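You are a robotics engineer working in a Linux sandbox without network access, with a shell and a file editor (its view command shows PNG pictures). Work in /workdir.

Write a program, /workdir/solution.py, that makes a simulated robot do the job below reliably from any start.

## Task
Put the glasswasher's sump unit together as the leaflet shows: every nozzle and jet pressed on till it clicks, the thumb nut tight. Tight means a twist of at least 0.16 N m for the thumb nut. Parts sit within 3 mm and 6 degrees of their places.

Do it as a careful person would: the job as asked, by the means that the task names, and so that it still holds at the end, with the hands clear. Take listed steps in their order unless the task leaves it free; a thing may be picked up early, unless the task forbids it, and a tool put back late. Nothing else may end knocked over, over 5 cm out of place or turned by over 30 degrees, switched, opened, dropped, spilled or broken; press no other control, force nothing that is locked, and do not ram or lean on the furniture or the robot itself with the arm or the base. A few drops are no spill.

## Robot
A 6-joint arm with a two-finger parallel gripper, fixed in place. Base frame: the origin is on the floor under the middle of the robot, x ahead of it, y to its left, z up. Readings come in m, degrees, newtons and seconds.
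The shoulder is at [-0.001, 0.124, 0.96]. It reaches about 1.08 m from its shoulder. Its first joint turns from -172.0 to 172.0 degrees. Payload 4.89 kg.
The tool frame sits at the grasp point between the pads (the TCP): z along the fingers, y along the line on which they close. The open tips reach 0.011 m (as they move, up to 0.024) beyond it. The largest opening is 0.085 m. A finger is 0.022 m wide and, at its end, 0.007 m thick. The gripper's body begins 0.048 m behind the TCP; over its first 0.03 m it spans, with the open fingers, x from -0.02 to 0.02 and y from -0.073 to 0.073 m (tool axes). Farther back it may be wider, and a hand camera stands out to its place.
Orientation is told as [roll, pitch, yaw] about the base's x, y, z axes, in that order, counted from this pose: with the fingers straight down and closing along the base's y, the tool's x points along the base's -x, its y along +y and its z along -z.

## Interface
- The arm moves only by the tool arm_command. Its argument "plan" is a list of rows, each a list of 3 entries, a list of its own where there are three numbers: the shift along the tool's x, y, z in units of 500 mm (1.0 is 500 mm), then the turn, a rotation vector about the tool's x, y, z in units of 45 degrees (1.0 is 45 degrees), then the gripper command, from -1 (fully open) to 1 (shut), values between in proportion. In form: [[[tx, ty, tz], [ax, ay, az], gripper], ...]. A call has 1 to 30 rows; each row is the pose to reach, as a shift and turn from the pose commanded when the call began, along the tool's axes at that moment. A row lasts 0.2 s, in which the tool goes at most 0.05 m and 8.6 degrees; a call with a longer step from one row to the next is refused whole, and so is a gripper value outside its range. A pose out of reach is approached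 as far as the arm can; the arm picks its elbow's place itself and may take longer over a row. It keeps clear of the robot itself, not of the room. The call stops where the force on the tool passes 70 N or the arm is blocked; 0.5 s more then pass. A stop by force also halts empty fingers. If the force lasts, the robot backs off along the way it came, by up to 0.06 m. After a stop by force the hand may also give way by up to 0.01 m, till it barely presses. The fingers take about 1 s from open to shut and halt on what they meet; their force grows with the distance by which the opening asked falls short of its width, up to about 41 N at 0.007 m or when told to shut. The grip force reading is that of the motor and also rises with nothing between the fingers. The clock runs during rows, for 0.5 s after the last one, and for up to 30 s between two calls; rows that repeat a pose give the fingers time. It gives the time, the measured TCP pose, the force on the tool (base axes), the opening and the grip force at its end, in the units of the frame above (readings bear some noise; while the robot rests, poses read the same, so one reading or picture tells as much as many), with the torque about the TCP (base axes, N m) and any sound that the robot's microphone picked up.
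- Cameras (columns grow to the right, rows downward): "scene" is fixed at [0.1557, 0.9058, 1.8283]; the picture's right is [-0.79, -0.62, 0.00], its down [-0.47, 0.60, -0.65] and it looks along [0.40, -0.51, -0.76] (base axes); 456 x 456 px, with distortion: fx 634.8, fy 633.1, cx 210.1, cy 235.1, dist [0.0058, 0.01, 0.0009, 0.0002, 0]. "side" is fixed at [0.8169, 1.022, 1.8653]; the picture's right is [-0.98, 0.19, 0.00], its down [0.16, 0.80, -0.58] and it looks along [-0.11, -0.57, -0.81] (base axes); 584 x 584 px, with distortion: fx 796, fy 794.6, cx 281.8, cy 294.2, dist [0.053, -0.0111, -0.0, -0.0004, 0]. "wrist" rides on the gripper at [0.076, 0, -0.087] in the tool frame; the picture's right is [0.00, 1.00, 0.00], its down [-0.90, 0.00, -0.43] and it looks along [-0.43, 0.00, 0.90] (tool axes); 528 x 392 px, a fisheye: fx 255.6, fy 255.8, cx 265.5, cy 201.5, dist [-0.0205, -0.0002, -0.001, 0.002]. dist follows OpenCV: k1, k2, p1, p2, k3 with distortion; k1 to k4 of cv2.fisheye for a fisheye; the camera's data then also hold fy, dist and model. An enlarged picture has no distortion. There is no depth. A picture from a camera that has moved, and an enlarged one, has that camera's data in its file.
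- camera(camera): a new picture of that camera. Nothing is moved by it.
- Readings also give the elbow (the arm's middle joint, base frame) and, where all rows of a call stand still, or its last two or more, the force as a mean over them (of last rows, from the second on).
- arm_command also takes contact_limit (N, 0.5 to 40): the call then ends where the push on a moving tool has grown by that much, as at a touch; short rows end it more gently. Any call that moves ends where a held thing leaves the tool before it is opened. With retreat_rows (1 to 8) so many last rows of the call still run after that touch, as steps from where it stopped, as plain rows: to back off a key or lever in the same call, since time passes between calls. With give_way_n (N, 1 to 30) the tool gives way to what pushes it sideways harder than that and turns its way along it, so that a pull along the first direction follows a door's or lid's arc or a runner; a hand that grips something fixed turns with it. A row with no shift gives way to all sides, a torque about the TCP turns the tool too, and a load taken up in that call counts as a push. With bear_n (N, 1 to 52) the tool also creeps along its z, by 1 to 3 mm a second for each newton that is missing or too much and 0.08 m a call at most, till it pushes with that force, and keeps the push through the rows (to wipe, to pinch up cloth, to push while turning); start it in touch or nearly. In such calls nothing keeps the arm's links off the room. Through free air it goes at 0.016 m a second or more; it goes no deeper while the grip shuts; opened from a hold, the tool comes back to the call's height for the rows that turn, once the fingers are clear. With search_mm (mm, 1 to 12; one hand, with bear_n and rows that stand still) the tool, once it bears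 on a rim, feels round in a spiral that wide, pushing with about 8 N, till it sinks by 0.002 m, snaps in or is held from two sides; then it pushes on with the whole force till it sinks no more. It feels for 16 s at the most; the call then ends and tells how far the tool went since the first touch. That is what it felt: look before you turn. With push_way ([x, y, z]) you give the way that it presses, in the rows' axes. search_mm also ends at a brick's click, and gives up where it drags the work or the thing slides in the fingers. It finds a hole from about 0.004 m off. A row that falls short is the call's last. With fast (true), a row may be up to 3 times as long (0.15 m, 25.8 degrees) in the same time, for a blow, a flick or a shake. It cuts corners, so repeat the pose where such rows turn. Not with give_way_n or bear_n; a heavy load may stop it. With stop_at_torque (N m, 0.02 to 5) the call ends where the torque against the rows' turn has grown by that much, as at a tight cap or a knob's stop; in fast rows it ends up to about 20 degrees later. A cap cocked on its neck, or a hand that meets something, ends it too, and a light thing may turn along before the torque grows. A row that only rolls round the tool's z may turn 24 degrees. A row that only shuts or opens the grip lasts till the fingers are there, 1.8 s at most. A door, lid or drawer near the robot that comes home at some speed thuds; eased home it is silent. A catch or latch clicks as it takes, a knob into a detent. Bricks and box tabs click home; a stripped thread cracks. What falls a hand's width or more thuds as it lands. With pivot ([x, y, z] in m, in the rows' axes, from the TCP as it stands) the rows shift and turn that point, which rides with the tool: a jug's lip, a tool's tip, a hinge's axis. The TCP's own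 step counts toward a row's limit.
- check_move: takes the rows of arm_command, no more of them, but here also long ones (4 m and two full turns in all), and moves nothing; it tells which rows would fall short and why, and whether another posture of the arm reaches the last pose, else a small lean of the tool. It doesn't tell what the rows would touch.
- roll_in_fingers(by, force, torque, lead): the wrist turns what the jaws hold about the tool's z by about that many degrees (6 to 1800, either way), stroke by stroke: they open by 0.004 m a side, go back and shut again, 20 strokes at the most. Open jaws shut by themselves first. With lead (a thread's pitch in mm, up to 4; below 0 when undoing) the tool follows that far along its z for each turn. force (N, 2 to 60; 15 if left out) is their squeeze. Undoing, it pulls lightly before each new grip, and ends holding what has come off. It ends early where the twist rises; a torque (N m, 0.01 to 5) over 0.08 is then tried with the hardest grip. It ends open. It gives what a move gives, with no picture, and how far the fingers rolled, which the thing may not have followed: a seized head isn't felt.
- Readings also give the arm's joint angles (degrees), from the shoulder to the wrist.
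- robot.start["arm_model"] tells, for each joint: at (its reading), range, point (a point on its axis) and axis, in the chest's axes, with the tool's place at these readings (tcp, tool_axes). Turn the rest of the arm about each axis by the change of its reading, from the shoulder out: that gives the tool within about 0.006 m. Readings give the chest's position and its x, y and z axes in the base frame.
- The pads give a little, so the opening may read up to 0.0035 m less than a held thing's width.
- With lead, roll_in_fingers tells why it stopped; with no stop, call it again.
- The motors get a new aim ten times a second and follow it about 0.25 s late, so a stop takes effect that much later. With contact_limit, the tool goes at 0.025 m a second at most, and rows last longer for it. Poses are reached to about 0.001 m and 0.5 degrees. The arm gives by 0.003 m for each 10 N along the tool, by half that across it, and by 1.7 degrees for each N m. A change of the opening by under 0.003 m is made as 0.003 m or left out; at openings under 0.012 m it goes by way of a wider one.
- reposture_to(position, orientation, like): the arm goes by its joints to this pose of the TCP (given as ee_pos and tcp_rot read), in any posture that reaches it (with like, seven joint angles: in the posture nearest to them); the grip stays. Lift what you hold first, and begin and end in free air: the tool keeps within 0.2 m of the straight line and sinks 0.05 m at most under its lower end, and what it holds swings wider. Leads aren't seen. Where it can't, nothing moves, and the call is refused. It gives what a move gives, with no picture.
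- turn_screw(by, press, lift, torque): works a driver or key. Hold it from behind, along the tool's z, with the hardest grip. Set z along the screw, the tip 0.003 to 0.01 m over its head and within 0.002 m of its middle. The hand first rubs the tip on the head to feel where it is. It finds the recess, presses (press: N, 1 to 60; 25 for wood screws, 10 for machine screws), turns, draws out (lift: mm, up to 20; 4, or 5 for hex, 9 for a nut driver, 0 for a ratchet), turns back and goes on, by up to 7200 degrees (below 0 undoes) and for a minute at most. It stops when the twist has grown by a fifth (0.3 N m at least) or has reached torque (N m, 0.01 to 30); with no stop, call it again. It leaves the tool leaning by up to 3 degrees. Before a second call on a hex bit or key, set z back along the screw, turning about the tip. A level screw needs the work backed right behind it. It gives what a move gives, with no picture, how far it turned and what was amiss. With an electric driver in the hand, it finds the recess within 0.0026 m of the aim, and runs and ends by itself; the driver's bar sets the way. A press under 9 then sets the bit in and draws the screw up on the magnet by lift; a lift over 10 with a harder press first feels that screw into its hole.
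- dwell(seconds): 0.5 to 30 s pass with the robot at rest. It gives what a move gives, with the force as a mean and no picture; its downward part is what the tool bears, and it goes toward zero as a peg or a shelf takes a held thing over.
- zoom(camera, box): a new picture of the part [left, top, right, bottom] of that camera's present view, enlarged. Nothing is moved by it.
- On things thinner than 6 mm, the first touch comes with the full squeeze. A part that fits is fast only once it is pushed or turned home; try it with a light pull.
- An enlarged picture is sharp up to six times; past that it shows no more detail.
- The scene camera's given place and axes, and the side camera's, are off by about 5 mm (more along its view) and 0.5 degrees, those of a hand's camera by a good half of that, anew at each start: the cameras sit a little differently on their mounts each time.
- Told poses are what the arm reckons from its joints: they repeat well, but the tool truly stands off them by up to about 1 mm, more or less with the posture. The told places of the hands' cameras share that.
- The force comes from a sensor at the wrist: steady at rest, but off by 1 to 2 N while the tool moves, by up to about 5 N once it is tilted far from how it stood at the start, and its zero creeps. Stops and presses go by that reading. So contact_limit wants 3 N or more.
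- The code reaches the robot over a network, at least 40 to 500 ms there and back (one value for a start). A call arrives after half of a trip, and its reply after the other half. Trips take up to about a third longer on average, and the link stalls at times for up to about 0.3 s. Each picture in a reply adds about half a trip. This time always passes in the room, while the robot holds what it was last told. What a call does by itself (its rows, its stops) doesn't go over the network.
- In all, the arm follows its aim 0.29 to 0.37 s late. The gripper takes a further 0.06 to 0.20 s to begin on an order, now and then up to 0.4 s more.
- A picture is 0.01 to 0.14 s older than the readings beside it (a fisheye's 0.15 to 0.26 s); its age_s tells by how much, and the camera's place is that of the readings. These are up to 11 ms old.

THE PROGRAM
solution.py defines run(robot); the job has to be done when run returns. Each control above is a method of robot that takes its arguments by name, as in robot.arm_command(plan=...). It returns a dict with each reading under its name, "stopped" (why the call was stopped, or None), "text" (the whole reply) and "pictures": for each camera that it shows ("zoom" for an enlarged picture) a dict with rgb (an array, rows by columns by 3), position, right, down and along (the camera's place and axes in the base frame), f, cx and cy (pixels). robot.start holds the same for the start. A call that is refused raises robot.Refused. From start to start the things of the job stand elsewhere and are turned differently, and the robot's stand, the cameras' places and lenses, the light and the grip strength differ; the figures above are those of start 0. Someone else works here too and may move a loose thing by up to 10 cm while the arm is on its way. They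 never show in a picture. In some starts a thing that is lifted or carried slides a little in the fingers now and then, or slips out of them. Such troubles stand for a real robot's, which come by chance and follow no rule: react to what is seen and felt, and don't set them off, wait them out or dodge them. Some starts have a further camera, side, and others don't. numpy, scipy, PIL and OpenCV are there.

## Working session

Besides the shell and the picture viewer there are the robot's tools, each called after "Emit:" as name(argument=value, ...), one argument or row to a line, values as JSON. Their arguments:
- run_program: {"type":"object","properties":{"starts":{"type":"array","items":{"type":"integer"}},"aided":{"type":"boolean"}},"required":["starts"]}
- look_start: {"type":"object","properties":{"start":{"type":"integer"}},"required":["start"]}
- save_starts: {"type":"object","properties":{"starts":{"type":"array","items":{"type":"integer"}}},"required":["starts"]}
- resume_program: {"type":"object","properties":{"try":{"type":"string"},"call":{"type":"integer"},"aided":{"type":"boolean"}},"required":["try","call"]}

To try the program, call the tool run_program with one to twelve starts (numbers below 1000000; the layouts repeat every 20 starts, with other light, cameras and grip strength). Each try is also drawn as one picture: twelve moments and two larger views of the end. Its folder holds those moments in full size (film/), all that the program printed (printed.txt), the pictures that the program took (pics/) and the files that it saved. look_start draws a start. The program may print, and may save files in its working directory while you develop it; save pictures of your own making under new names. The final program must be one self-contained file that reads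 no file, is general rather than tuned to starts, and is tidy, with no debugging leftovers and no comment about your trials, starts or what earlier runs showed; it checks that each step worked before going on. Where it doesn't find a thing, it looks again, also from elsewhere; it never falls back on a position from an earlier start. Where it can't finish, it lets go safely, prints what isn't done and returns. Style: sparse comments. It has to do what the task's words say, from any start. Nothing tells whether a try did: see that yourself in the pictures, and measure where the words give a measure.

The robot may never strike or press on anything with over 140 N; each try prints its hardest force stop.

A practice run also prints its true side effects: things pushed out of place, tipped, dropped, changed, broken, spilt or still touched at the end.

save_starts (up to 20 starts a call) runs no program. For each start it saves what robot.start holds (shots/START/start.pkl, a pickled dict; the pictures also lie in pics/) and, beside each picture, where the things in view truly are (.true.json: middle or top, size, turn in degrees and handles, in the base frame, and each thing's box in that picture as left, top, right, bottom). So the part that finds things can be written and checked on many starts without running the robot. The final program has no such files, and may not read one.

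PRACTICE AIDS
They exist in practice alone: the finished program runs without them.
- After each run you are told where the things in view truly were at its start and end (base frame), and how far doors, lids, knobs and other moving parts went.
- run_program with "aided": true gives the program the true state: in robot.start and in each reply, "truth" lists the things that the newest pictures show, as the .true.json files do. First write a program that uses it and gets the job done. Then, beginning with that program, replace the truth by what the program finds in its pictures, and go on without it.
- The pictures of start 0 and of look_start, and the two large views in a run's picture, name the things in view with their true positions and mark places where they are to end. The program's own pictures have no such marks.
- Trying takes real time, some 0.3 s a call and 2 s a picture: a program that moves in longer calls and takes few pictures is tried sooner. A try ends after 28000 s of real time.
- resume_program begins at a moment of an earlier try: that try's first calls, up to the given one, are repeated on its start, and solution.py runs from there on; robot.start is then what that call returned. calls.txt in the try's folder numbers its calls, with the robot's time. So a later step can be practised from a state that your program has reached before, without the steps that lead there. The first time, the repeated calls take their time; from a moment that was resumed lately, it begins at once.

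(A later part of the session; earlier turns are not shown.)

```bash
cd /workdir && cat src/f_arm.py && sed -n 1,330p src/g_job.py
```

```text
WIDEST = 0.085
PALM = 0.048
HOUSING = 0.048
STIFFNESS = 10 / 0.003
DRIFT = 0.1
CALIBRATION = [(90, 0, 0.03, 0.17), (90, 0, 0, 0.035), (90, 0, 0.076, 0.035), (0, 0, 0.076, 0.035), (0, -22, 0.02, 0.04),
               (0, 20, 0.02, 0.04), (0, 0, 0, 0.035), (-90, 0, 0, 0.035), (-90, 0, 0.076, 0.035), (-90, 0, 0.03, 0.17)]


def tip_reach(opening):
    """How far the fingertips stand beyond the TCP; they swing on links."""
    return np.sqrt(0.0571 ** 2 - (opening / 2 - 0.0053) ** 2) - 0.0326


def hand_points(opening):
    """Points on the hull of fingers, gripper and camera, in tool axes."""
    tip, y = tip_reach(opening), opening / 2
    half = [(x, y + out, tip) for x in np.linspace(-0.011, 0.011, 7) for out in (0, 0.0035, 0.007)]
    half += [(x, y + out, tip - back) for x in (-0.011, 0, 0.011)
             for out, back in ((0.01, 0.003), (0.013, 0.006), (0.014, 0.02), (0.016, 0.035))]
    half += [(x, out, z) for x in (-0.018, 0.018) for out, z in (
        (y + 0.032, tip - 0.044), ((y + 0.105) / 2, -0.05), (0.073, -0.08), (0.02, -PALM))]
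    half += [(x, 0.016, z) for x in (-0.054, 0.07, 0.099) for z in (-0.083, -0.118)]
    half += [(0.04 * np.cos(a), 0.04 * np.sin(a), z) for a in np.linspace(0, np.pi, 5) for z in (-0.1, -0.18)]
    return np.vstack([half, np.multiply(half, [1, -1, 1])])


class Arm:
    """Moves the hand to poses in the base frame and takes pictures with its camera; held is posed in tool axes."""

    def __init__(self, robot):
        self.robot = robot
        self.reading = robot.start
        self.aim = self.pose()
        self.opening, self.clicks, self.held = WIDEST, 0, None
        self.mount = np.zeros(6)
        self.lens = View(robot.start["pictures"]["wrist"])
        self.lens.eye = (self.lens.eye - self.aim.at) @ self.aim.axes
        self.lens.axes = self.lens.axes @ self.aim.axes
        model = robot.start["arm_model"]
        points, across = np.array([*model["point"], model["tcp"]]), np.array(model["axis"][1])
        self.base = points[0] + robot.start["chest position"]
        self.offset, self.wrist_offset = (points[6] - points[0]) @ across, (points[5] - points[4]) @ across
        self.upper_arm, self.forearm = (np.linalg.norm(np.cross(points[i + 1] - points[i], across)) for i in (2, 3))
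        self.wrist_length, self.hand_length = (abs((points[7] - points[5]) @ model["axis"][i]) for i in (5, 6))

    def pose(self):
        rotation = Rotation.from_euler("xyz", self.reading["tcp_rot"], degrees=True)
        return Pose(np.array(self.reading["ee_pos"]), rotation.as_matrix() @ hand_axes(0))

    def force(self):
        return np.array(self.reading["contact_force"])

    def width(self):
        return self.reading["gripper_width"]

    def twist(self, pose):
        """The hand's yaw, counted from the direction in which the arm reaches out."""
        out = pose.at - self.base
        swing = heading(out) - np.degrees(np.arcsin(min(self.offset / np.hypot(*out[:2]), 1)))
        return wrap(heading(pose.axes[:, 1]) - 90 - swing)

    def joints(self, pose):
        """The middles of the wrist's three housings, or None where the pose is out of reach."""
        wrist = pose.point([0, 0, -self.hand_length])
        out = wrist - self.base
        if np.hypot(*out[:2]) < 2 * self.offset or abs(self.twist(pose)) > 160:
            return None
        across = level(heading(out) - np.degrees(np.arcsin(self.offset / np.hypot(*out[:2]))))[:, 1]
        second = wrist - self.wrist_length * unit(np.cross(pose.axes[:, 2], across))
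        stretch = np.linalg.norm(np.cross(second - self.base, across)) / (self.upper_arm + self.forearm)
        if not 0.2 < stretch < 0.988:
            return None
        return np.array([wrist, second + 0.02 * across, second - (self.wrist_offset + 0.04) * across])

    def call(self, control, **arguments):
        try:
            reply = control(**arguments)
        except self.robot.Refused as refusal:
            raise Retry(f"the robot refused: {refusal}") from refusal
        self.clicks += any(sound in str(reply.get("heard")) for sound in ("snap", "click"))
        return reply

    def command(self, poses, **limits):
        """Runs through the poses, one to a row; tells whether it got to the last."""
        grip = float(np.clip(1 - 2 * self.opening / WIDEST, -1, 1))
        for first in range(0, len(poses), 30):
            rows = poses[first:first + 30]
            plan = [[((p.at - self.aim.at) @ self.aim.axes / 0.5).tolist(),
                     (Rotation.from_matrix(self.aim.axes.T @ p.axes).as_rotvec(degrees=True) / 45).tolist(), grip]
                    for p in rows]
            self.reading = self.call(self.robot.arm_command, plan=plan, **limits)
            self.aim, now = rows[-1], self.pose()
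            give = 0.007 + 2 * np.linalg.norm(self.force()) / STIFFNESS
            if self.held and self.width() < 0.003:
                kind, self.held, self.aim = self.held.kind, None, now
                raise Slipped(f"the {kind.name} slipped out of the fingers")
            if self.reading["stopped"] or np.linalg.norm(now.at - self.aim.at) > give:
                self.aim = now
                return False
        return True

    def rows(self, stops, step):
        poses = [self.aim]
        for stop in stops:
            start = poses[-1]
            degrees = np.degrees(Rotation.from_matrix(stop.axes @ start.axes.T).magnitude())
            count = int(max(np.linalg.norm(stop.at - start.at) / step, degrees / 8) + 0.999)
            poses += [start.towards(stop, k / count) for k in range(1, count + 1)]
        return poses[1:] or [stops[-1]]

    def move(self, *stops, step=0.04, rest=1, **limits):
        return self.command(self.rows(stops, step) + [stops[-1]] * rest, **limits)

    def settle(self, pose):
        """Moves the free hand there, and corrects the aim, as the robot never tells its commanded pose."""
        for _ in range(4):
            if not self.move(pose, step=0.008):
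                raise Retry("the hand was held up")
            now = self.pose()
            error, skew = now.at - pose.at, Rotation.from_matrix(now.axes @ pose.axes.T).as_rotvec()
            self.aim = Pose(pose.at + 0.5 * error, turn(0.5 * skew) @ pose.axes)
            if np.hypot(*error[:2]) < 0.0007 and np.degrees(np.linalg.norm(skew)) < 0.6:
                break

    def lower(self, pose, limit=4, step=0.002):
        """Goes down to the pose, or till the push has grown by limit; tells how far above it the hand is."""
        if not self.move(pose.at_height(self.aim.at[2]), pose, step=step, contact_limit=limit):
            if "row's line" in self.reading["text"]:
                self.aim = pose.at_height(self.aim.at[2])
        return self.pose().at[2] - pose.at[2]

    def jaws(self, opening):
        self.opening = float(np.clip(opening, 0, WIDEST))
        self.command([self.aim])

    def screw(self, torque):
        """Turns the nut between the fingers on for a while; tells whether its twist rose to the torque."""
        self.reading = self.call(self.robot.roll_in_fingers, by=1800, force=20, torque=torque, lead=THREAD_PITCH / MM)
        self.aim, self.opening = self.pose(), self.width()
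        return "rose to the torque" in self.reading["text"]

    def picture(self, camera):
        return self.call(self.robot.camera, camera=camera)["pictures"][camera]

    def look(self, point, radius):
        """An enlarged picture of the ball with that radius around the point."""
        now = self.pose()
        point = (point - now.at) @ now.axes
        size = np.array(self.lens.rgb.shape[1::-1])
        angle = np.arctan(radius / np.linalg.norm(point - self.lens.eye))
        half = int(np.clip(self.lens.focal[0] * angle, size[0] / 12, size[1] / 2))
        middle = np.clip(self.lens.project(point), half, size - half).astype(int)
        box = [*(middle - half).tolist(), *(middle + half).tolist()]
        return View(self.call(self.robot.zoom, camera="wrist", box=box)["pictures"]["zoom"], self.mount)

    def with_eye_at(self, eye, axes):
        return Pose(eye - axes @ self.lens.eye, axes)




# From the best to the worst: the hand's lean, how far off the fingers' middle a part is taken, and whether over a rim.
STANCES = [(0, inset * MM, False) for inset in (0, 3, -3, 6, -6)] + [(0, 0, True)] + [
    stance for lean, inset in ((10, 3), (18, 5), (25, 6), (33, 6), (42, 7), (52, 8)) for way in (1, -1)
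    for stance in ((way * lean, way * inset * MM, False), (way * lean, 0, True))]
LEANS = np.arange(-60, 39, 2)


class Job:
    def __init__(self, robot):
        self.robot, self.arm = robot, Arm(robot)
        self.place = self.room = self.taken_at = None
        self.last_seen, self.fumbles = self.arm.aim.at, 0
        self.loose, self.rails, self.misses = [], [], []
        self.fitted, self.visited, self.fast = {}, set(), set()

    # Getting about

    def blocks(self, but=None):
        plate = self.room.plate
        posts = [(FILTER_SEAT, 0.03, SOCKET_RIM), (PIPE_SEAT, 0.021, SOCKET_RIM),
                 (np.zeros(3), 0.018, SHOULDER), (np.zeros(3), 0.008, SHAFT_END), (np.zeros(3), 0.005, SPINDLE_TOP)]
        return ([Block(plate.shifted(at), (r, r), height, r) for at, r, height in posts]
                + [self.room.slab()] + self.room.trays + self.room.fences
                + [block for part in self.known() if part is not but for block in part.obstacles()])

    def clearance(self, poses, opening, blocks, load=np.zeros((0, 3))):
        """The least room that hand, wrist and load have at these poses; more is asked far from the fingertips."""
        joints = [self.arm.joints(pose) for pose in poses]
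        if any(housings is None for housings in joints):
            return -1.0
        hull = np.vstack([hand_points(opening), load])
        margins = np.r_[np.clip(-0.12 * hull[:, 2], 0, 0.012), [HOUSING + 0.015] * 3]
        points = np.array([np.vstack([pose.point(hull), housings]) for pose, housings in zip(poses, joints)])
        if (points[..., 2] - margins)[:, margins > 0].min() < self.room.table + TRAY_FLOOR:
            return -1.0
        return min((block.distance(points) - margins).min() for block in blocks)

    def roomiest(self, choices, opening, load=np.zeros((0, 3))):
        """Of several lists of poses, the one with room for the hand and little turning to do, and that room."""
        arm, blocks = self.arm, self.blocks()
        rooms = np.array([self.clearance(poses, opening, blocks, load) for poses in choices])
        twists = np.array([arm.twist(poses[0]) for poses in choices])
        k = np.argmax(np.minimum(rooms, 0.012) - 1e-5 * (np.abs(twists) + np.abs(twists - arm.twist(arm.aim))))
        return choices[k], rooms[k]

    def load(self):
        if not self.arm.held:
            return np.zeros((0, 3))
        hull = [grid(block.pose.point(UP * z), block.pose.axes, *np.add(block.half, 1e-4), min(block.half))
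                for block in self.arm.held.blocks() for z in (0, block.height)]
        return np.vstack([points.reshape(-1, 3) for points in hull])

    def in_reach(self, pose):
        """The pose, drawn level towards the robot as far as the arm needs."""
        inward = unit((self.arm.base - pose.at) * [1, 1, 0])
        drawn = (Pose(pose.at + inward * pull, pose.axes) for pull in np.arange(0, 0.3, 0.01))
        return next((nearer for nearer in drawn if self.arm.joints(nearer) is not None), pose)

    def routes(self, goal):
        """Ways up, across and down to the goal, the low and straight ones first."""
        arm, start = self.arm, self.arm.aim
        swing = heading(goal.at - arm.base) - heading(start.at - arm.base) + arm.twist(goal) - arm.twist(start)
        swing += wrap(heading(goal.axes[:, 1]) - heading(start.axes[:, 1]) - swing)
        for z in np.arange(0, 0.26, 0.03) + max(start.at[2], goal.at[2]):
            first, last = (self.in_reach(end.at_height(z)) for end in (start, goal))
            rise, fall = (self.in_reach(end.raised(min(z - end.at[2], 0.04))) for end in (start, goal))
            halfway = level(swing / 2) @ start.axes
            yield [rise, first, Pose((first.at + last.at) / 2, halfway), last, fall]
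            for middle in (last.at, first.at, np.append(self.place.point([-0.1, -0.1, 0])[:2], z)):
                yield [rise, first, *(Pose(middle, axes) for axes in (start.axes, halfway, goal.axes)), last, fall]

    def travel(self, goal):
        arm = self.arm
        if not self.room:
            return self.go(arm.aim.at_height(max(arm.aim.at[2], goal.at[2])), goal)
        hand = arm.width() if arm.held else arm.opening, self.blocks(), self.load()
        wanted = np.clip(self.clearance([self.in_reach(arm.aim.raised(0.04)), goal], *hand) - 0.002, 0, 0.02)
        for rise, *between, fall in self.routes(goal):
            rows = arm.rows([rise, *between, fall, goal], 0.015)
            if self.clearance(rows[len(arm.rows([rise], 0.015)) - 1:], *hand) > wanted:
                return self.go(rise, *between, *(fall.towards(goal, share) for share in (0, 0.35, 0.7, 1)))
        raise Retry("no free way")

    def go(self, *route, **options):
        if not self.arm.move(*route, **options):
            raise Retry("the hand was held up on its way")

    # Looking

    def vantage(self, point, height):
        """Takes the camera above a point on the table."""
        axes = hand_axes(heading(self.place.axes[:, 0]))
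        eyes = (point + (self.place.at - point) * k + UP * height for k in np.arange(0, 1, 0.05))
        for pose in (self.in_reach(self.arm.with_eye_at(eye, axes)) for eye in eyes):
            if not self.room or self.clearance([pose], WIDEST, self.blocks()) > 0.02:
                return self.travel(pose)
        raise Retry("no place to look from")

    def calibrate(self, plate):
        """Corrects the hand camera's mounting from views of the spindle; gives the plate, or None if it moved."""
        arm, tip, views = self.arm, plate.point(UP * SPINDLE_TOP), []
        for yaw, lean, ahead, height in CALIBRATION:
            axes = hand_axes(heading(self.place.axes[:, 0]) + yaw, lean)
            pose = Pose(tip - axes @ [ahead, 0, height], axes)
            if arm.joints(pose) is not None:
                self.go(pose, rest=2)
                views.append(arm.look(tip - UP * 0.012, 0.02))
                if fit(views[-1], SPINDLE, plate, 0.012, rise=0.003).quality < 0.25:
                    return None
        mount, plate, misfit = solve_mount(views, plate)
        note("misfit", misfit, len(views))
        if misfit < 0.0004:
            arm.mount = mount
            return plate
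        return None

    def find_place(self):
        """Finds the trays in the first pictures or, failing that, in new ones from higher up."""
        arm, pictures = self.arm, self.robot.start["pictures"]
        self.place = find_workplace([View(pictures[camera]) for camera in ("scene", "wrist")])
        for swing in (0, -20, 40):
            if self.place is None:
                self.go(arm.aim.at_height(arm.base[2] + 0.25).swung(arm.base, swing))
                self.place = find_workplace([View(arm.picture(camera)) for camera in pictures])
        return self.place is not None

    def find_room(self):
        arm = self.arm
        for y in (0, 0, 0.06, -0.06, 0):
            self.vantage(self.place.point([-0.08, y, 0]), 0.42)
            plate = find_plate(arm.look(self.place.point([-0.03, y, 0]), 0.2))
            plate = plate and self.calibrate(plate)
            if plate:
                break
        else:
            raise Failed("the sump plate wasn't found")
        self.place.at[2] = plate.at[2]
        tiles = []
        for y in (-0.28, 0, 0.28):
            self.vantage(self.place.point([-0.06, y, 0]), 0.44)
            middles = [self.place.point([x, 1.25 * y, 0]) for x in (-0.07, 0.17)]
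            tiles += [(arm.look(middle, 0.21), middle) for middle in middles]
        self.room = Room([view for view, _ in tiles], self.place, plate)
        self.loose = strongest([part for view, middle in tiles for part in spot(view, self.room, middle, 0.28)],
                               lambda part: part.pose.at)
        for kind in KINDS:
            self.search(kind)
        self.rails = [Block(part.pose, (0.03, 0.03), 0) for part in self.loose if part.kind is RING]
        return True

    def known(self):
        return [*self.loose, *self.fitted.values()]

    def missing(self, kind):
        return sum(part.kind is kind for part in self.known()) < kind.count

    def scan(self, kind, above, middle):
        """Looks from above one point at the patch of table around another for a part that is missing."""
        arm, room = self.arm, self.room
        arm.opening = WIDEST
        self.vantage(above, 0.36)
        view = arm.look(middle, 0.18)
        rays = [ray for ray, _ in TopView(view, middle, 0.24, fallen=True).faces(kind, 0.2)
                if not any(part.in_sight(view.eye, ray) for part in self.known())]
        spots = [room.landing(view, ray, kind.face[2] * MM) for ray in rays]
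        for at in [spot + UP * kind.height / 2 for spot in spots if room.is_open(spot)][:4]:
            part = Part(kind, recognise(arm.look(at, kind.span() + 0.04), room, kind, at))
            note("scan " + kind.name, part.pose, Pose(at, np.eye(3)))
            new = not any(other.in_sight(view.eye, part.middle() - view.eye) for other in self.known())
            if new and part.pose.quality > (0.4 if kind in VIVID else 0.55):
                self.loose.append(part)
            if not self.missing(kind):
                break

    def search(self, kind):
        """Looks for a part around where it was last, then all over the table and in under the arms."""
        last = np.append(self.last_seen[:2], self.room.table)
        looks = [[self.place.point([x, y, 0])] * 2 for x in (-0.12, 0.15) for y in np.linspace(-0.42, 0.36, 4)]
        looks += [self.room.plate.point(np.outer([0.14, 0.02], [x, y, 0])) for x in (-1, 1) for y in (-1, 1)]
        for above, middle in [(last, last)] + sorted(looks, key=lambda look: apart(look[0], last)):
            if self.missing(kind):
                self.scan(kind, above, middle)

    def find_unit(self):
        """Measures anew where the plate is and how the arms on it are turned."""
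        room, sockets = self.room, ((FILTER_SEAT, FILTER_SOCKET), (PIPE_SEAT, PIPE_SOCKET))
        for x, y, search in ((-0.04, 0, 0.015), (-0.04, 0, 0.12), (-0.08, 0.07, 0.12), (0.02, -0.07, 0.12)):
            self.vantage(room.plate.point([x, y, 0]), 0.42)
            view, ends = self.arm.look(room.plate.point([0, 0, 0.08]), 0.16 + search / 2), []
            for seat, socket_shape in sockets:
                tops = [(part.kind.shape, part.pose, np.zeros(3)) for part in self.fitted.values()
                        if apart(part.pose.at, room.plate.point(seat)) < 0.01]
                shape, pose, offset = tops[-1] if tops else (socket_shape, room.plate, seat)
                ends.append(fit(view, shape, slide(view, shape, pose, search), 0.012).shifted(offset))
            note("unit", ends[0].quality, ends[1].quality, apart(ends[0].at, ends[1].at))
            span = apart(ends[0].at, ends[1].at) - apart(FILTER_SEAT, PIPE_SEAT)
            if abs(span) < 0.003 and min(end.quality for end in ends) > 0.4:
                break
        else:
            raise Failed("the sump plate wasn't found again")
        axes = level(heading(ends[0].at - ends[1].at) - 90)
        middle = (ends[0].at + ends[1].at - axes @ (FILTER_SEAT + PIPE_SEAT)) / 2
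        plate = Pose(middle, axes).at_height(room.table)
        note("plate", plate, room.plate)
        if max(apart(plate.point(seat), room.plate.point(seat)) for seat, _ in sockets) > 0.0025:
            for part in self.fitted.values():
                part.pose = plate @ room.plate.inverse() @ part.pose
            room.plate = plate
        for part in self.fitted.values():
            if part.kind.pegs:
                self.find_swing(view, part)
        return view

    def find_swing(self, view, rotor):
        """Measures how an arm is turned on the spindle."""
        shape = [seat.kind.shape[0].moved(seat.offset) if seat in self.fitted else seat.guide[0]
                 for seat in LEAFLET if seat.carrier is rotor.kind]
        seen = Pose(rotor.pose.at, rotor.pose.axes, 0.35)
        for yaw in sorted(np.arange(-180, 180, 2), key=abs):
            seen = best([seen, fit(view, shape, rotor.pose.swung(rotor.pose.at, yaw), 0.002, spin=3)])
            if seen.quality > 0.6 and abs(yaw) > 4:
                break
        note("swing", seen, rotor.pose)
        self.swing(rotor.kind, wrap(heading(seen.axes[:, 0]) - heading(rotor.pose.axes[:, 0])))

    def swing(self, kind, yaw):
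        """Notes that an arm has turned on the spindle, with all that is on it."""
        for seat, part in self.fitted.items():
            if kind in (seat.kind, seat.carrier):
                part.pose = part.pose.swung(self.room.plate.at, yaw)

    def swing_to(self, seat, at):
        """Notes that an arm has turned so that the peg of this seat is there."""
        hub = self.room.plate.at
        self.swing(seat.carrier, wrap(heading(at - hub) - heading(self.target(seat).at - hub)))

    # Taking

    def grips(self, part, lean, inset, over_rim):
        """The hand's poses on a part in one stance, each with the part's width between the fingers."""
        kind, slant = part.kind, tilt(part.pose.axes)
        width = kind.width if part.stands() else 2 * kind.radius
        ways = [(yaw, width) for yaw in range(0, 360, 10)]
        tips = part.pose.point(UP * kind.hold_at) if part.stands() else part.middle() - UP * 0.012
        floor = self.room.floor(part.middle())
        if kind.pegs:
            ways = [(heading(part.pose.axes[:, 0]) + yaw, width) for yaw in (0, 180)]
        elif 12 < slant < 168:
            ways = [(heading(part.pose.axes[:, 2]) + yaw, width) for yaw in (0, 180)]
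            ways += [(yaw + 90, kind.height) for yaw, _ in ways if abs(slant - 90) < 12]
        elif kind is RING and tips[2] > floor:
            ways = [(heading(self.place.axes[:, 0]) + yaw, width) for yaw in (-10, 0, 10, 170, 180, 190)]
        corner = (0.011 - abs(inset)) * np.sin(np.radians(abs(lean)))
        tips[2] = max(tips[2] + corner, floor + 0.0012 + max(corner, 0.008 * over_rim))
        if tips[2] > part.middle()[2] + (kind.height / 2 - 0.0015 if abs(slant - 90) > 55 else -0.001):
            return []
        return [(Pose(tips, hand_axes(yaw, lean)).shifted([-inset, 0, -tip_reach(width)]), width) for yaw, width in ways]

    def grasp(self, part):
        """The pose, opening and width that take a part with the most room, and that help to right a fallen one."""
        arm, options = self.arm, [(-np.inf, 0, None, 0, 0)]
        blocks = [block for block in self.blocks(part) if block.height > 0.06 or block.distance(part.top()) < 0.4]
        misses = [pose for pose in self.misses if apart(pose.at, part.middle()) < 0.03]
        wanted = 0.003 * (1 + len(misses))
        for lean, inset, over_rim in STANCES:
            for pose, width in self.grips(part, lean, inset, over_rim):
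                if any(apart(pose.at, miss.at) < 0.002 and angle(pose.axes[:, 0], miss.axes[:, 0]) < 25 for miss in misses):
                    continue
                way_in = [pose.raised(z) for z in (0.002 * over_rim, 0.02, 0.04, 0.06)]
                shut = self.clearance(way_in[:1], width, blocks)
                for gap in (0.007, 0.003) if shut > 0 else ():
                    free = min(shut, self.clearance(way_in, width + 2 * gap, blocks))
                    merit = min(free, wanted + 0.001) + 0.03 * min(free, 0.04) + 0.2 * (gap - abs(inset))
                    merit -= 6e-5 * abs(lean) + 0.0005 * over_rim + 6e-6 * abs(arm.twist(pose))
                    if not part.stands():
                        merit -= 2e-4 * min(tilt(hand_axes(0, last) @ pose.axes.T @ part.pose.axes) for last in LEANS)
                    options.append((merit, free, pose, width + 2 * gap, width))
            _, free, pose, opening, width = max(options, key=lambda option: option[0])
            if free > wanted and part.stands():
                break
        if pose is None:
            return None
        note("grasp", round(tilt(-pose.axes)), ((pose.inverse() @ part.pose).at * 1000).round().tolist(), free)
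        return pose, opening, width

    def examine(self, part):
        """The loose part as a close look shows it."""
        kind = part.kind
        view = self.arm.look(part.middle(), min(kind.span(), 0.09) + 0.04)
        seen = fit(view, kind.shape, part.pose, 0.008, rise=0.0005, spin=2 if kind.pegs else 0)
        if seen.quality < 0.55 or tilt(seen.axes) > 6:
            other = recognise(view, self.room, kind, part.middle())
            note("other", other, seen)
            seen = other if other.quality > max(seen.quality + 0.08, 0.45) else seen
        note("seen", seen, part.pose)
        if seen.quality < 0.38:
            raise Retry(f"the {kind.name} isn't where it was")
        return Part(kind, seen)

    def pick(self, part, pose, opening, width):
        kind, arm = part.kind, self.arm
        self.last_seen, arm.opening = part.middle(), opening
        above = 2 * part.middle()[2] - part.bottom()[2] - pose.point(hand_points(width))[:, 2].min()
        self.travel(pose.raised(above + 0.03))
        self.loose.remove(part)
        seen = self.examine(part)
        shift = seen.middle() - part.middle()
        if np.hypot(*shift[:2]) > 0.004 or abs(shift[2]) > 0.003 or angle(seen.pose.axes[:, 2], part.pose.axes[:, 2]) > 10:
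            self.loose = [seen] + [other for other in self.loose if apart(other.middle(), seen.middle()) > 0.011]
            raise Retry(f"the {kind.name} doesn't lie as it seemed")
        pose = Pose(pose.at + shift * [1, 1, 0], pose.axes)
        arm.settle(pose.raised(above + 0.006))
        short = arm.lower(pose, step=0.004)
        if short > 0.002 and not (part.stands() and above - short > 0.006):
            self.loose.append(seen)
            self.misses.append(pose)
            raise Retry("the fingers met something")
        arm.jaws(0)
        if abs(arm.width() - width) > 0.002:
            arm.jaws(opening)
            self.misses.append(pose)
            raise Retry(f"the fingers didn't get the {kind.name}")
        arm.held = Part(kind, arm.pose().inverse() @ seen.pose)
        arm.held.pose.at[1] -= arm.held.middle()[1]
        self.taken_at, self.fumbles = arm.aim, 0
        self.go(arm.aim.raised(0.04), step=0.015, rest=0)

    def take(self, kind):
```

```bash
cd /workdir && sed -n 330,710p src/g_job.py
```

```text
    def take(self, kind):
        note("----", kind.name)
        self.search(kind)
        parts = [part for part in self.loose if part.kind is kind]
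        if not parts:
            raise Failed(f"no {kind.name} is to be seen")
        for part in sorted(parts, key=lambda part: apart(part.pose.at, self.room.plate.at)):
            grasp = self.grasp(part)
            if grasp:
                return self.pick(part, *grasp)
        self.loose, self.misses = [part for part in self.loose if part.kind is not kind], []
        raise Retry(f"there is no room to take the {kind.name}")

    def check_held(self):
        """Measures how the part sits in the fingers."""
        arm, kind = self.arm, self.arm.held.kind
        hand = arm.pose()
        guess = Part(kind, hand @ arm.held.pose)
        view = arm.look(guess.middle(), 0.09 if kind.pegs else kind.radius + 0.014)
        if kind.pegs:
            seen = fit_bar(view, kind.shape, guess.pose, 0.012)
        else:
            guesses = [guess.pose.turned(guess.top(), turn(hand.axes[:, 1] * np.radians(pitch)), UP * z * MM)
                       for pitch in (0, -6, 6, -13, 13) for z in range(-9, 10, 3)]
            seen = best_fit(view, kind.shape, guesses, 0.012, rise=0.003, sway=5)
        note("held", hand.inverse() @ seen, arm.held.pose)
        if seen.quality > 0.35:
            arm.held.pose = hand.inverse() @ seen

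    def held_well(self, seat):
        """Whether the part sits in the fingers so that it can be fitted; pressing and screwing ask for more."""
        pose, kind = self.arm.held.pose, seat.kind
        if kind.pegs or self.fumbles > 1:
            return bool(kind.pegs)
        if not seat.proud:
            return tilt(-pose.axes) < 35
        sticks_out = pose.at[2] - tip_reach(kind.width)
        return tilt(-pose.axes) < 6 and abs(pose.at[0]) < 0.0045 and abs(sticks_out - kind.hold_at) < 0.0025

    def let_go(self, top):
        """Opens the fingers gently and lifts them over the given height."""
        arm, width = self.arm, self.arm.width()
        arm.held, self.last_seen = None, arm.aim.at
        for gap in (0.004, 0.012):
            arm.jaws(width + gap)
        self.go(arm.aim.at_height(top + 0.04), step=0.02, rest=0)

    def leave_at(self, home):
        """Lowers the held part till it touches, at about that pose of the hand, and lets it go."""
        self.travel(home.raised(0.025))
        self.go(home.raised(0.012), step=0.01, rest=0)
        self.arm.lower(home.raised(-0.008), 3, 0.0015)
        self.let_go(home.at[2] + 0.02)

    def set_down(self):
        """Puts the held part on a free spot of a tray, as upright as the hand can lean for it."""
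        arm, held = self.arm, self.arm.held
        spots = np.vstack([grid(tray.pose.point(UP * TRAY_FLOOR), tray.pose.axes, *tray.half, 0.02).reshape(-1, 3)
                           for tray in self.room.trays])
        free = np.min([block.distance(spots) / (4 if block in self.room.fences else 1)
                       for block in self.blocks() + self.rails], 0)
        spots = spots[np.argsort(0.05 * np.linalg.norm(spots - self.place.point([-0.1, 0, 0]), axis=1)
                                 - np.minimum(free, 0.06))[:8]]
        for lean in sorted(LEANS, key=lambda lean: tilt(hand_axes(0, lean) @ held.pose.axes) + 0.2 * abs(lean)):
            hand = Pose(np.zeros(3), hand_axes(0, lean))
            under = Part(held.kind, hand @ held.pose).bottom()
            under[2] = min(under[2], hand.point(hand_points(arm.width()))[:, 2].min())
            homes = [Pose(at, level(yaw)) @ Pose(-under, hand.axes) for at in spots for yaw in range(0, 360, 15)]
            (home, _), room = self.roomiest([[pose, pose.raised(0.06)] for pose in homes], arm.width() + 0.012)
            if room > 0.004:
                note("set down", int(lean), round(tilt(hand.axes @ held.pose.axes)), room)
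                return self.leave_at(home)
        raise Failed(f"there is no room to set the {held.kind.name} down")

    # Fitting

    def carrier(self, seat):
        return next((part.pose for part in self.fitted.values() if part.kind is seat.carrier), self.room.plate)

    def target(self, seat):
        return self.carrier(seat) @ Pose(seat.offset, level(seat.yaw))

    def askew(self, kind):
        """By how many degrees an arm is turned out of the line that the leaflet shows."""
        seat = next(seat for seat in self.fitted if seat.kind is kind)
        return wrap(heading(self.fitted[seat].pose.axes[:, 0]) - heading(self.target(seat).axes[:, 0]), 180)

    def arc(self, kind, hand):
        """The way of a hand that turns with an arm into line."""
        yaw = -self.askew(kind)
        return [hand.swung(self.room.plate.at, share) for share in np.linspace(0, yaw, 2 + int(abs(yaw)))]

    def line_up(self, kind):
        """Turns an arm into line by the nozzle or jet between the fingers."""
        arc = self.arc(kind, self.arm.aim)
        if self.clearance(arc, self.arm.width(), [self.room.slab()] + self.room.fences) > 0:
            self.go(*arc)
            self.swing(kind, -self.askew(kind))

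    def bring(self, seat):
        """Looks at the seat, takes the part over it and looks at that too; gives the part's pose when it is home."""
        arm, kind, carrier, target = self.arm, seat.kind, self.carrier(seat), self.target(seat)
        in_line = heading(arm.held.pose.axes[1]) - 90
        choices = []
        for yaw in (0, 180) if kind.pegs else (-in_line, 180 - in_line) if seat.sag else range(0, 360, 10):
            home = target.swung(target.at, yaw) @ arm.held.pose.inverse()
            ahead = [0.05, 0, 0.05] if seat.sag else [0.03, 0.035 * bool(kind.pegs), seat.mouth + 0.03]
            aside = Pose(home.at + level(heading(home.axes[:, 1]) - 90) @ ahead, home.axes)
            choices.append([home.raised(0.015), home.raised(0.1), aside])
        (home, _, aside), room = self.roomiest(choices, kind.width + 0.012, np.linspace(arm.lens.eye, [0.02, 0, 0], 12))
        note("room", room)
        if room < -0.002:
            raise Retry(f"there is no room to fit the {kind.name} as it is held")
        self.visited.add(seat)
        self.travel(aside)
        view = arm.look(target.point(UP * seat.mouth), kind.radius + 0.014)
        seen = fit(view, seat.guide, carrier, 0.012, rise=0.0003)
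        note("seat", seen, carrier)
        at = seen.at_height(carrier.at[2]).point(seat.offset)
        found = seen.quality > (0.58 if seat.sag else 0.45)
        if found and seat.sag:
            self.swing_to(seat, at)
        if not found or apart(at, self.target(seat).at) > 0.003 and not self.fumbles:
            self.find_unit()
            raise Retry(f"the seat of the {kind.name} isn't where it was")
        target = Pose(at, home.axes @ arm.held.pose.axes)
        self.travel((target @ arm.held.pose.inverse()).raised(seat.mouth + 0.018))
        self.check_held()
        return target

    def tipped(self, seat, target):
        """A part's pose on its peg, leaning as the arm does under a push."""
        along, across, _ = self.carrier(seat).axes.T * np.radians(seat.sag)
        return Pose(target.at + 0.01 * along, turn(across) @ target.axes)

    def insert(self, seat, home):
        """Lowers the part over its guide; where it catches on the rim, it is tried a little to each side."""
        arm, lowest, caught = self.arm, home.at[2], home.at[2] + seat.mouth - 0.006
        if seat.guide is SPINDLE:
            lowest = max(lowest, self.room.table + SPINDLE_TOP - PALM + 0.004)
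            caught -= SPINDLE_TOP - SHAFT_END
        arm.settle(home.raised(seat.mouth + 0.005))
        for k in range(9):
            aim = Pose(home.at + level(137.5 * k)[:, 0] * 0.0005 * np.sqrt(k), home.axes).at_height(lowest - 0.0015)
            left = arm.lower(aim, step=0.003 if seat.mouth > 0.03 else 0.0015) - 0.0015
            if left > 0.002 and arm.pose().at[2] < caught and not seat.proud:
                left = arm.lower(aim.raised(-0.002), 12) - 0.0035
            note("left", left)
            if left < seat.proud + 0.003:
                return
            self.go(arm.aim.raised(0.003), rest=0)
        self.go(home.raised(seat.mouth + 0.015), step=0.005)
        raise Retry(f"the {seat.kind.name} didn't go on")

    def press(self, seat, home):
        """Pushes down in steps, against the arm's drift, till it clicks or the part slides in the fingers.
        Gives the hand's last pose, raised by what the peg gave way."""
        arm, clicks = self.arm, self.arm.clicks
        way = UP + DRIFT * unit((home.at - arm.base) * [1, 1, 0])
        for _ in range(14):
            before = arm.force()[2]
            push = 0.5 * (arm.pose().at - home.at) * [1, 1, 0] + way * (0.007 if before < 10 else 0.003)
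            if not arm.move(Pose(arm.aim.at - push, home.axes), step=0.004, rest=0) or arm.clicks > clicks:
                break
            if arm.force()[2] > HARDEST_PRESS or arm.held and before > 12 and arm.force()[2] < before + 0.3:
                break
        deepest = arm.pose().raised(np.radians(seat.sag) * seat.offset[0] * (0.81 + arm.force()[2] / 72))
        self.go(home.at_height(arm.pose().at[2]), step=0.008, rest=0)
        note("clicked", arm.clicks - clicks, deepest.at[2] - home.at[2])
        if arm.clicks > clicks:
            self.fast.add(seat)
            arm.held = None
        return deepest

    def ease_off(self, seat, hand):
        """Lets the tipped arm rise till it is level."""
        self.go(hand.at_height(self.arm.pose().at[2] + np.radians(seat.sag) * seat.offset[0]), step=0.003)

    def press_on(self, seat, target):
        """Presses the held nozzle or jet onto its peg; it is let go only once the peg is inside."""
        arm, kind, grip = self.arm, seat.kind, self.arm.held.pose.inverse()
        tipped = self.tipped(seat, target)
        self.insert(seat, Pose(target.at, tipped.axes) @ grip)
        deepest = self.press(seat, tipped @ grip)
        self.ease_off(seat, target @ grip)
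        if seat in self.fast:
            self.line_up(seat.carrier)
        else:
            self.check_held()
            depth = target.at[2] + seat.mouth - (deepest @ arm.held.pose).at[2]
            note("depth", depth)
            if depth < 0.0018 or tilt((arm.pose() @ arm.held.pose).axes) > 12:
                self.go(arm.aim.raised(0.02), step=0.002)
                raise Retry(f"the {kind.name} missed its peg")
        self.let_go(target.at[2] + seat.proud + kind.height)

    def over(self, seat, pose, opening, tips):
        """Takes the hand over a part on its guide; gives its pose with the fingertips that high on the part."""
        yaws = (0, 180) if seat.sag else range(0, 360, 20)
        homes = [pose @ Pose(UP * (tips + tip_reach(opening)), hand_axes(yaw)) for yaw in yaws]
        above = seat.proud + seat.kind.height - tips
        (top, _), _ = self.roomiest([[home.raised(above), home.raised(0.1)] for home in homes], opening)
        self.arm.opening = opening
        self.travel(top.raised(0.02))
        self.arm.settle(top.raised(0.005))
        return top.raised(-above)

    def push_home(self, seat):
        """Presses a nozzle or jet that stands on its peg with the fingertips."""
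        home = self.over(seat, self.tipped(seat, self.target(seat)), 0, seat.kind.height)
        self.arm.lower(home)
        if abs(self.press(seat, home).at[2] - home.at[2]) < 0.0015:
            self.fast.add(seat)
        self.ease_off(seat, home)
        self.go(self.arm.aim.raised(0.02), step=0.005, rest=0)

    def screw_on(self, seat):
        """Turns the nut between the fingers till it is tight, then feels whether it has come all the way down."""
        arm, target = self.arm, self.target(seat)
        arm.held = None
        tight = any(arm.screw(NUT_TORQUE) for _ in range(4))
        self.let_go(target.at[2] + seat.proud + NUT.height)
        proud = arm.lower(self.over(seat, target, 0, NUT.height).raised(-0.004)) - 0.004
        note("nut proud", proud)
        self.go(arm.aim.raised(0.02), step=0.01, rest=0)
        if tight and abs(proud) < 0.0025:
            self.fast.add(seat)

    def put(self, seat):
        target = self.bring(seat)
        self.fast.discard(seat)
        if not self.held_well(seat):
            raise Retry(f"the {seat.kind.name} has slid in the fingers")
        if seat.sag:
            return self.press_on(seat, target)
        self.insert(seat, target @ self.arm.held.pose.inverse())
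        if seat.kind is NUT:
            return self.screw_on(seat)
        self.let_go(target.at[2] + max(seat.kind.height, seat.mouth))

    def inspect(self, seat):
        """Looks aslant at a seat, from up to three sides; gives the pose of the part that is on its guide, if any."""
        arm, kind, target, way = self.arm, seat.kind, self.target(seat), np.array([-0.75, 0, 1])
        top, first = target.point(UP * kind.height), heading(arm.aim.axes[:, 1]) - 90
        depth = self.room.table + SPINDLE_TOP + 0.15 - top[2]
        sight = arm.lens.eye + np.outer(np.arange(0, depth - 0.03, 0.008), way)
        guesses = [target.raised(z) for z in np.arange(0, seat.mouth + 0.001, 0.002)]
        arm.opening = WIDEST
        for side in (0, 120, -120):
            choices = [[Pose(top, hand_axes(first + side + yaw)).shifted(-arm.lens.eye - way * depth)]
                       for yaw in range(-60, 61, 20)]
            (pose,), room = self.roomiest(choices, WIDEST, sight)
            if room > 0:
                self.travel(pose)
                view = arm.look(top + UP * seat.mouth / 2, kind.radius + 0.012 + seat.mouth / 3)
                seen = best_fit(view, kind.shape[:1], guesses, 0.008 if seat.sag else 0.002, rise=0.0005, sway=3)
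                note("inspect " + kind.name, seen, target)
                saturation = np.median(hsv(view.colours(grid(top - UP * 0.014, np.eye(3), 0.015, 0.015, MM)))[1])
                if seen.quality > 0.43 and (kind is not STRAINER or saturation < 0.4):
                    return seen
        return None

    def step(self, seat):
        """One go at a seat, from wherever the last go left off; tells whether its part is home."""
        arm, kind, target = self.arm, seat.kind, self.target(seat)
        seen = self.inspect(seat) if seat in self.visited and not arm.held else None
        if seen is None:
            if not arm.held:
                self.take(kind)
            self.visited.discard(seat)
            if self.held_well(seat):
                self.put(seat)
            else:
                self.set_down()
        elif seat.sag and seat not in self.fast:
            self.swing_to(seat, seen.at)
            self.push_home(seat)
        elif kind is NUT and seat not in self.fast:
            arm.lower(self.over(seat, target.at_height(seen.at[2]), NUT.width + 0.012, NUT.hold_at))
            self.screw_on(seat)
        elif seen.at[2] - target.at[2] > 0.004 and not seat.proud:
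            self.loose.append(Part(kind, seen))
            self.take(kind)
        else:
            self.fitted[seat] = Part(kind, target)
        return seat in self.fitted

    def straighten(self, kind):
        """Takes an arm by its outermost nozzle or jet and lines it up."""
        arm = self.arm
        knobs = [part for seat, part in self.fitted.items() if seat.carrier is kind and abs(seat.offset[0]) > 0.1]
        opening = arm.opening = knobs[0].kind.width + 0.014
        grips = [knob.pose @ Pose(UP * (0.005 + tip_reach(knob.kind.width)), hand_axes(way))
                 for knob in knobs for way in (0, 180)]
        (grip, *_), _ = self.roomiest([self.arc(kind, grip) for grip in grips], opening)
        self.travel(grip.raised(0.03))
        if arm.lower(grip, 3) > 0.002:
            raise Retry("the fingers met something")
        arm.jaws(0)
        self.line_up(kind)
        self.let_go(knobs[0].top()[2])

    def review(self):
        """Looks the unit over from above and sets its arms in line; tells whether they were."""
        self.arm.opening = WIDEST
        view = self.find_unit()
        askew = [kind for kind in (RINSE_ARM, WASH_ARM) if abs(self.askew(kind)) > 0.9]
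        note("askew", [round(float(self.askew(kind)), 1) for kind in (RINSE_ARM, WASH_ARM)])
        for kind in askew:
            self.straighten(kind)
        for seat in [seat for seat in self.fitted if seat.proud and not askew]:
            seen = fit(view, seat.kind.shape, self.fitted[seat].pose, 0.004)
            note("final " + seat.kind.name, seen, self.fitted[seat].pose)
            if seen.quality < 0.4:
                del self.fitted[seat]
        return not askew

    # The whole job

    def recover(self):
        """Lifts the hand till it and its load are clear."""
        arm, blocks, load = self.arm, self.blocks(), self.load()
        opening = arm.width() if arm.held else WIDEST
        if not arm.held and arm.opening == 0 and arm.width() > 0.003:
            arm.jaws(arm.width() + 0.008)
        poses = [self.in_reach(arm.aim.raised(z)) for z in np.arange(0.03, 0.15, 0.01)]
        arm.move(next((pose for pose in poses if self.clearance([pose], opening, blocks, load) > 0.01), poses[0]), step=0.01)

    def persist(self, failure, goes, task, *arguments):
        """Has so many goes at a task, till it tells that it is done."""
        troubled = False
        for _ in range(goes):
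            try:
                if troubled and self.room:
                    self.recover()
                troubled = False
                if task(*arguments):
                    return
            except Retry as trouble:
                note("RETRY", trouble)
                print("Trying again:", trouble)
                troubled, self.fumbles = True, self.fumbles + 1
                if isinstance(trouble, Slipped):
                    self.last_seen = self.arm.aim.at
        raise Failed(failure)

    def assemble(self):
        self.persist("the trays weren't found", 2, self.find_place)
        self.persist("the table couldn't be looked over", 3, self.find_room)
        for _ in range(3):
            for seat in LEAFLET:
                if seat not in self.fitted:
                    self.persist(f"the {seat.kind.name} couldn't be fitted", 20, self.step, seat)
            self.persist("the arms don't stay in line", 6, self.review)
            if len(self.fitted) == len(LEAFLET):
                return
        raise Failed("not all parts are to be seen in their places")

    def withdraw(self):
        """Puts a held part back where it was taken and lifts the hand clear."""
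        if self.room:
            self.recover()
            if self.arm.held:
                self.leave_at(self.taken_at)
        return True


def run(robot):
    job = Job(robot)
    try:
        job.assemble()
    except Failed as failure:
        print(f"Not done: {failure}.")
        print("Not fitted:", ", ".join(seat.kind.name for seat in LEAFLET if seat not in job.fitted) or "nothing")
        with suppress(Failed):
            job.persist("the hand isn't clear", 3, job.withdraw)
```

```bash
cd /workdir && cat dev/lib.py dev/x_debug.py dev/x_drop.py dev/x_e.py dev/sum.py dev/c.sh dev/edit.py dev/build.sh; ls dev runs
```

```text
import sys,pickle,glob,json,os; sys.path.insert(0,'/workdir/dev')
exec(''.join(open(f).read() for f in sorted(glob.glob('/workdir/src/*.py'))))
from truth import truth
from sheet import sheet
np.set_printoptions(suppress=True,linewidth=200,precision=4)
def pic(f):
    f=f.rsplit('.',1)[0]; d=json.load(open(f+'.json')); d={k:(np.array(v) if isinstance(v,list) else v) for k,v in d.items()}
    d['rgb']=cv2.imread(f+'.png')[...,::-1].copy(); return d
def draw(view,items,scale=1):
    im=cv2.resize(view.rgb,None,fx=scale,fy=scale,interpolation=cv2.INTER_CUBIC)
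    for shape,pose in items:
        for p in outline(view,shape,pose)[1]: cv2.circle(im,tuple(np.round((p*scale+(scale-1)/2)*16).astype(int)),14,(255,0,255),-1,cv2.LINE_AA,4)
    return im
SURVEYS=(0,21,22,23,25,27,28,33,34,35,37,39)
def survey(s):
    d=pickle.load(open(f'/workdir/runs/007_start{s}/survey.pkl','rb'))
    return [View(t,d['mount']) for t in d['tiles']],Pose(*d['place']),Pose(*d['plate'])
NOTES=[]
def note(*a): NOTES.append(a)
class R: pass
def offline_job(s):
    tiles,place,plate=survey(s); r=R(); r.start=pickle.load(open(f'/workdir/shots/{s%20}/start.pkl','rb')); job=Job(r); job.place=place
    job.room=Room(tiles,place,plate); f=f'/tmp/loose{s}.pkl'
    if not os.path.exists(f):
        L=strongest([p for i,v in enumerate(tiles) for p in spot(v,job.room,place.point([(-0.07,0.17)[i%2],(i//2-1)*0.35,0.0]),0.28)],lambda p:p.pose.at)
        pickle.dump([(KINDS.index(p.kind),p.pose.at,p.pose.axes) for p in L],open(f,'wb'))
    job.loose=[Part(KINDS[k],Pose(a,x)) for k,a,x in pickle.load(open(f,'rb'))]
    return job
import re
class Run:
    def __init__(s,d):
        s.d=d; s.L=open(f'/workdir/runs/{d}/log.txt').read().splitlines()
        calls=[int(l.split()[0]) for l in s.L if re.match(r'\d+ (zoom|camera)$',l)]
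        s.files=dict(zip(calls,[f for f in sorted(glob.glob(f'/workdir/runs/{d}/pics/*.png'),key=lambda f:int(f.split('/')[-1].split('_')[0])) if not f.split('/')[-1].startswith('000')]))
        m=[l for l in s.L if l.startswith('# mount')]
        s.mount=np.array(eval(re.search(r'\[.*\]',m[0])[0])) if m else np.zeros(6)
    def view(s,c): return View(pic(s.files[c]),s.mount)
    def hand(s,c):
        best=None
        for l in s.L:
            if l[0]!='#' and int(l.split()[0])<=c and ' F [' in l: best=l
        v=re.findall(r'\[[^]]*\]',best[best.index(' t='):])
        return Pose(np.array(eval(v[0]))/1000,Rotation.from_euler('xyz',eval(v[1]),degrees=True).as_matrix()@hand_axes(0))
    def notes(s,tag,step=None):
        cur=None;c=0
        for l in s.L:
            if l.startswith('# ----'): cur=l[7:]
            elif l[0]!='#': c=int(l.split()[0])
            elif l.startswith('# '+tag) and step in (None,cur):
                v=[np.array(eval(x)) for x in re.findall(r'\[[^]]*\]',l)]
                yield c,cur,v,l

def show(items,cols=5,size=280,out='/workdir/dev/a.png'):
    ims=[];lab=[]
    for d,a,b in items:
        r=Run(d)
        for c in r.files:
            if a<=c<=b: ims.append(cv2.imread(r.files[c])[::-1,::-1,::-1].copy()); lab.append(f'{d[-2:]}:{c}')
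    sheet(ims,out,cols,size,lab)


import pickle, re, time
_LOG = open("log.txt", "w")
def note(*a):
    out = []
    if len(a) == 3 and isinstance(a[1], Pose):
        r = Rotation.from_matrix(a[1].axes @ a[2].axes.T).as_rotvec(degrees=True)
        out = [a[0], f"q={a[1].quality:.2f} at={np.round(a[1].at*1000,1).tolist()} d={np.round((a[1].at-a[2].at)*1000,1).tolist()} r={np.round(r,1).tolist()}"]
    else:
        out = [f"{x*1000:.1f}" if isinstance(x, (float, np.floating)) else str(x) for x in a]
    print("#", *out, file=_LOG, flush=True)

class _Spy:
    def __init__(self, robot):
        self._r, self.start, self.Refused, self.n = robot, robot.start, robot.Refused, 0
    def __getattr__(self, name):
        def call(**k):
            r = getattr(self._r, name)(**k); self.n += 1
            arg = {a: (len(b) if a == "plan" else b) for a, b in k.items() if a not in ("camera", "box")}
            if "ee_pos" in r and name not in ("zoom", "camera"):
                extra = [l for l in r["text"].splitlines() if not re.match(r"(time_s|ee_pos|tcp_rot|contact_force|moment|gripper_width|grip_force|joint angles|elbow|chest)", l)]
                print(self.n, name.replace("arm_command", "mv"), *[f"{a}={b}" for a, b in arg.items()], f"t={r['time_s']:.0f}", np.round(np.array(r["ee_pos"]) * 1000, 1).tolist(), np.round(r["tcp_rot"], 1).tolist(), "F", np.round(r["contact_force"], 1).tolist(), "M", np.round(r["moment"], 2).tolist(), f"w={r['gripper_width']*1000:.1f}", "|", " ".join(extra), file=_LOG, flush=True)
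            else:
                print(self.n, name, file=_LOG, flush=True)
            return r
        return call

_run = run
_Job = Job
_jobs = []
class Job(_Job):
    def __init__(self, robot):
        super().__init__(robot); _jobs.append(self)
def run(robot):
    t = time.process_time()
    try:
        _run(_Spy(robot))
    finally:
        note("mount", _jobs[0].arm.mount.tolist(), "cpu", int(time.process_time() - t))
_Spy0 = _Spy
class _Spy(_Spy0):
    def __init__(self, robot):
        super().__init__(robot)
        self.rng = np.random.default_rng(int(robot.start["pictures"]["wrist"]["rgb"].sum()) % 100000)
        self.todo = {k for k in DROP if self.rng.random() < DROP[k]}
    def arm_command(self, plan, **k):
        go = _Spy0.__getattr__(self, "arm_command"); arm = _jobs[0].arm
        if arm.held and arm.held.kind in self.todo and len(plan) > 6:
            self.todo.discard(arm.held.kind)
            n = int(self.rng.integers(1, min(9, len(plan) - 3)))
            note("RETRY DROP", arm.held.kind.name, n)
            g = 1 - 2 * (arm.width() + 0.014) / WIDEST
            go(plan=plan[:n] + [[a, b, g] for a, b, _ in plan[n:n + 2]] + [[*plan[n + 1][:2], g]] * 3)
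            return go(plan=[[[0, 0, 0], [0, 0, 0], 1]])
        return go(plan=plan, **k)
DROP={PIPE:.5,STRAINER:.5,FILTER:.3,RING:.7,WASH_ARM:.7,RINSE_ARM:.8,NUT:.8,BUSH:.6,NOZZLE:.6,JET:.9}
import sys,re,glob
for d in sorted(sum((glob.glob(f'/workdir/runs/{a}*') for a in sys.argv[1:]),[])):
    L=open(d+'/log.txt').read().splitlines(); out=[]; c=0; cur=''; empty=False; lo={}; e=[]
    for l in L:
        if l[0]!='#':
            c=l.split()[0]
            if 'thud' in l or 'pop' in l or 'crack' in l: out.append(f"{c}:{re.search(r'heard: \S+',l)[0]}")
            continue
        t=l.split()[1]; q=re.search(r'q=(\S+)',l); q=q and float(q[1])
        if t=='----': cur=l.split()[-1]
        elif t in('EMPTY','END'): empty=t=='EMPTY'
        elif empty:
            if q and q>0.3: e.append(f"{l.split()[3]}{q}")
        elif t in('RETRY','askew','depth','nut'): out.append(f"{c}:{l[2:].replace('RETRY the ','!')}")
        elif t=='set': out.append(f"{c}:set({cur}{l[10:]})")
        elif t=='clicked' and l.split()[2]=='0': out.append(f'{c}:noclick')
        elif t=='left' and float(l.split()[2])>11.5: out.append(f'{c}:left{l.split()[2]}')
        elif t in('seen','held','seat','inspect','final'):
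            v=[eval(x) for x in re.findall(r'\[[^]]*\]',l)]
            if t=='inspect' and (q<0.34 or q>0.5): continue
            if q<0.48 or t=='held' and (max(map(abs,v[1]))>1.6 or max(map(abs,v[2]))>3) or t in('inspect','final') and max(map(abs,v[1]))>(2 if t=='final' or cur not in('jet','nozzle') else 4): out.append(f"{c}:{t}({cur} {q} {v[1]}"+(f" {v[2]})" if t=='held' else ')'))
    import collections; n=collections.Counter(); o2=[]
    for o in out:
        k=re.sub(r'[-\d. \[\],]+','',o); n[k]+=1
        if n[k]<=(4 if 'set(' in k else 2): o2.append(o)
    out=o2+[f'({k} x{v})' for k,v in n.items() if v>(4 if 'set(' in k else 2)]
    print('==',d.split('/')[-1],'; '.join(out).replace(', ',' '),'| EMPTY:'*bool(e),*e)
#!/bin/bash
# usage: c.sh dir fromcall tocall [width]
a=$(grep -n "^$2 " /workdir/runs/$1/log.txt | cut -d: -f1); b=$(grep -n "^$3 " /workdir/runs/$1/log.txt | cut -d: -f1)
/workdir/dev/log.sh $1 $a $((b+2)) ${4:-200}
def sub(p,*pairs):
    s=open(p).read()
    for a,b in pairs:
        assert s.count(a)==1,(p,a,s.count(a))
        s=s.replace(a,b)
    open(p,'w').write(s)
def between(p,a,b,new):
    s=open(p).read(); i=s.index(a); j=s.index(b,i) if b else len(s)
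    open(p,'w').write(s[:i]+new+s[j:])
#!/bin/bash
cd /workdir; cat src/*.py "$@" > solution.py; python3 -m py_compile solution.py
dev:
a.png
b.png
base.py
build.sh
c.sh
edit.py
geo.py
lib.py
log.sh
pics.py
prof.py
scene0.png
scene1.png
sheet.py
side0.png
side1.png
src_v1
src_v2
sum.py
t.py
t2.py
t_aim.py
t_grasp.py
t_held.py
t_press.py
t_survey.py
truth.py
vis.py
wrist0.png
wrist1.png
x_debug.py
x_drop.py
x_e.py
x_empty.py
x_mini.py
x_pos.py
x_probe.py
x_survey.py
x_tumble.py
z.sh

runs:
002_start0
003_start0
004_start0
005_start0
006_start0
006_start8
007_start0
007_start21
007_start22
007_start23
007_start25
007_start27
007_start28
007_start33
007_start34
007_start35
007_start37
007_start39
008_start21
009_start21
009_start22
009_start23
009_start25
010_start0
011_start21
011_start22
011_start23
011_start25
012_start21
013_start21
014_start21
015_start21
016_start21
017_start21
018_start21
019_start21
020_start21
021_start40
021_start42
021_start44
021_start46
021_start48
021_start49
022_start21
023_start49
024_start37
025_start40
025_start42
025_start46
025_start49
026_start42
027_start47
027_start50
027_start51
027_start52
027_start53
027_start54
028_start53
029_start43
029_start55
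029_start56
029_start57
029_start58
029_start59
```

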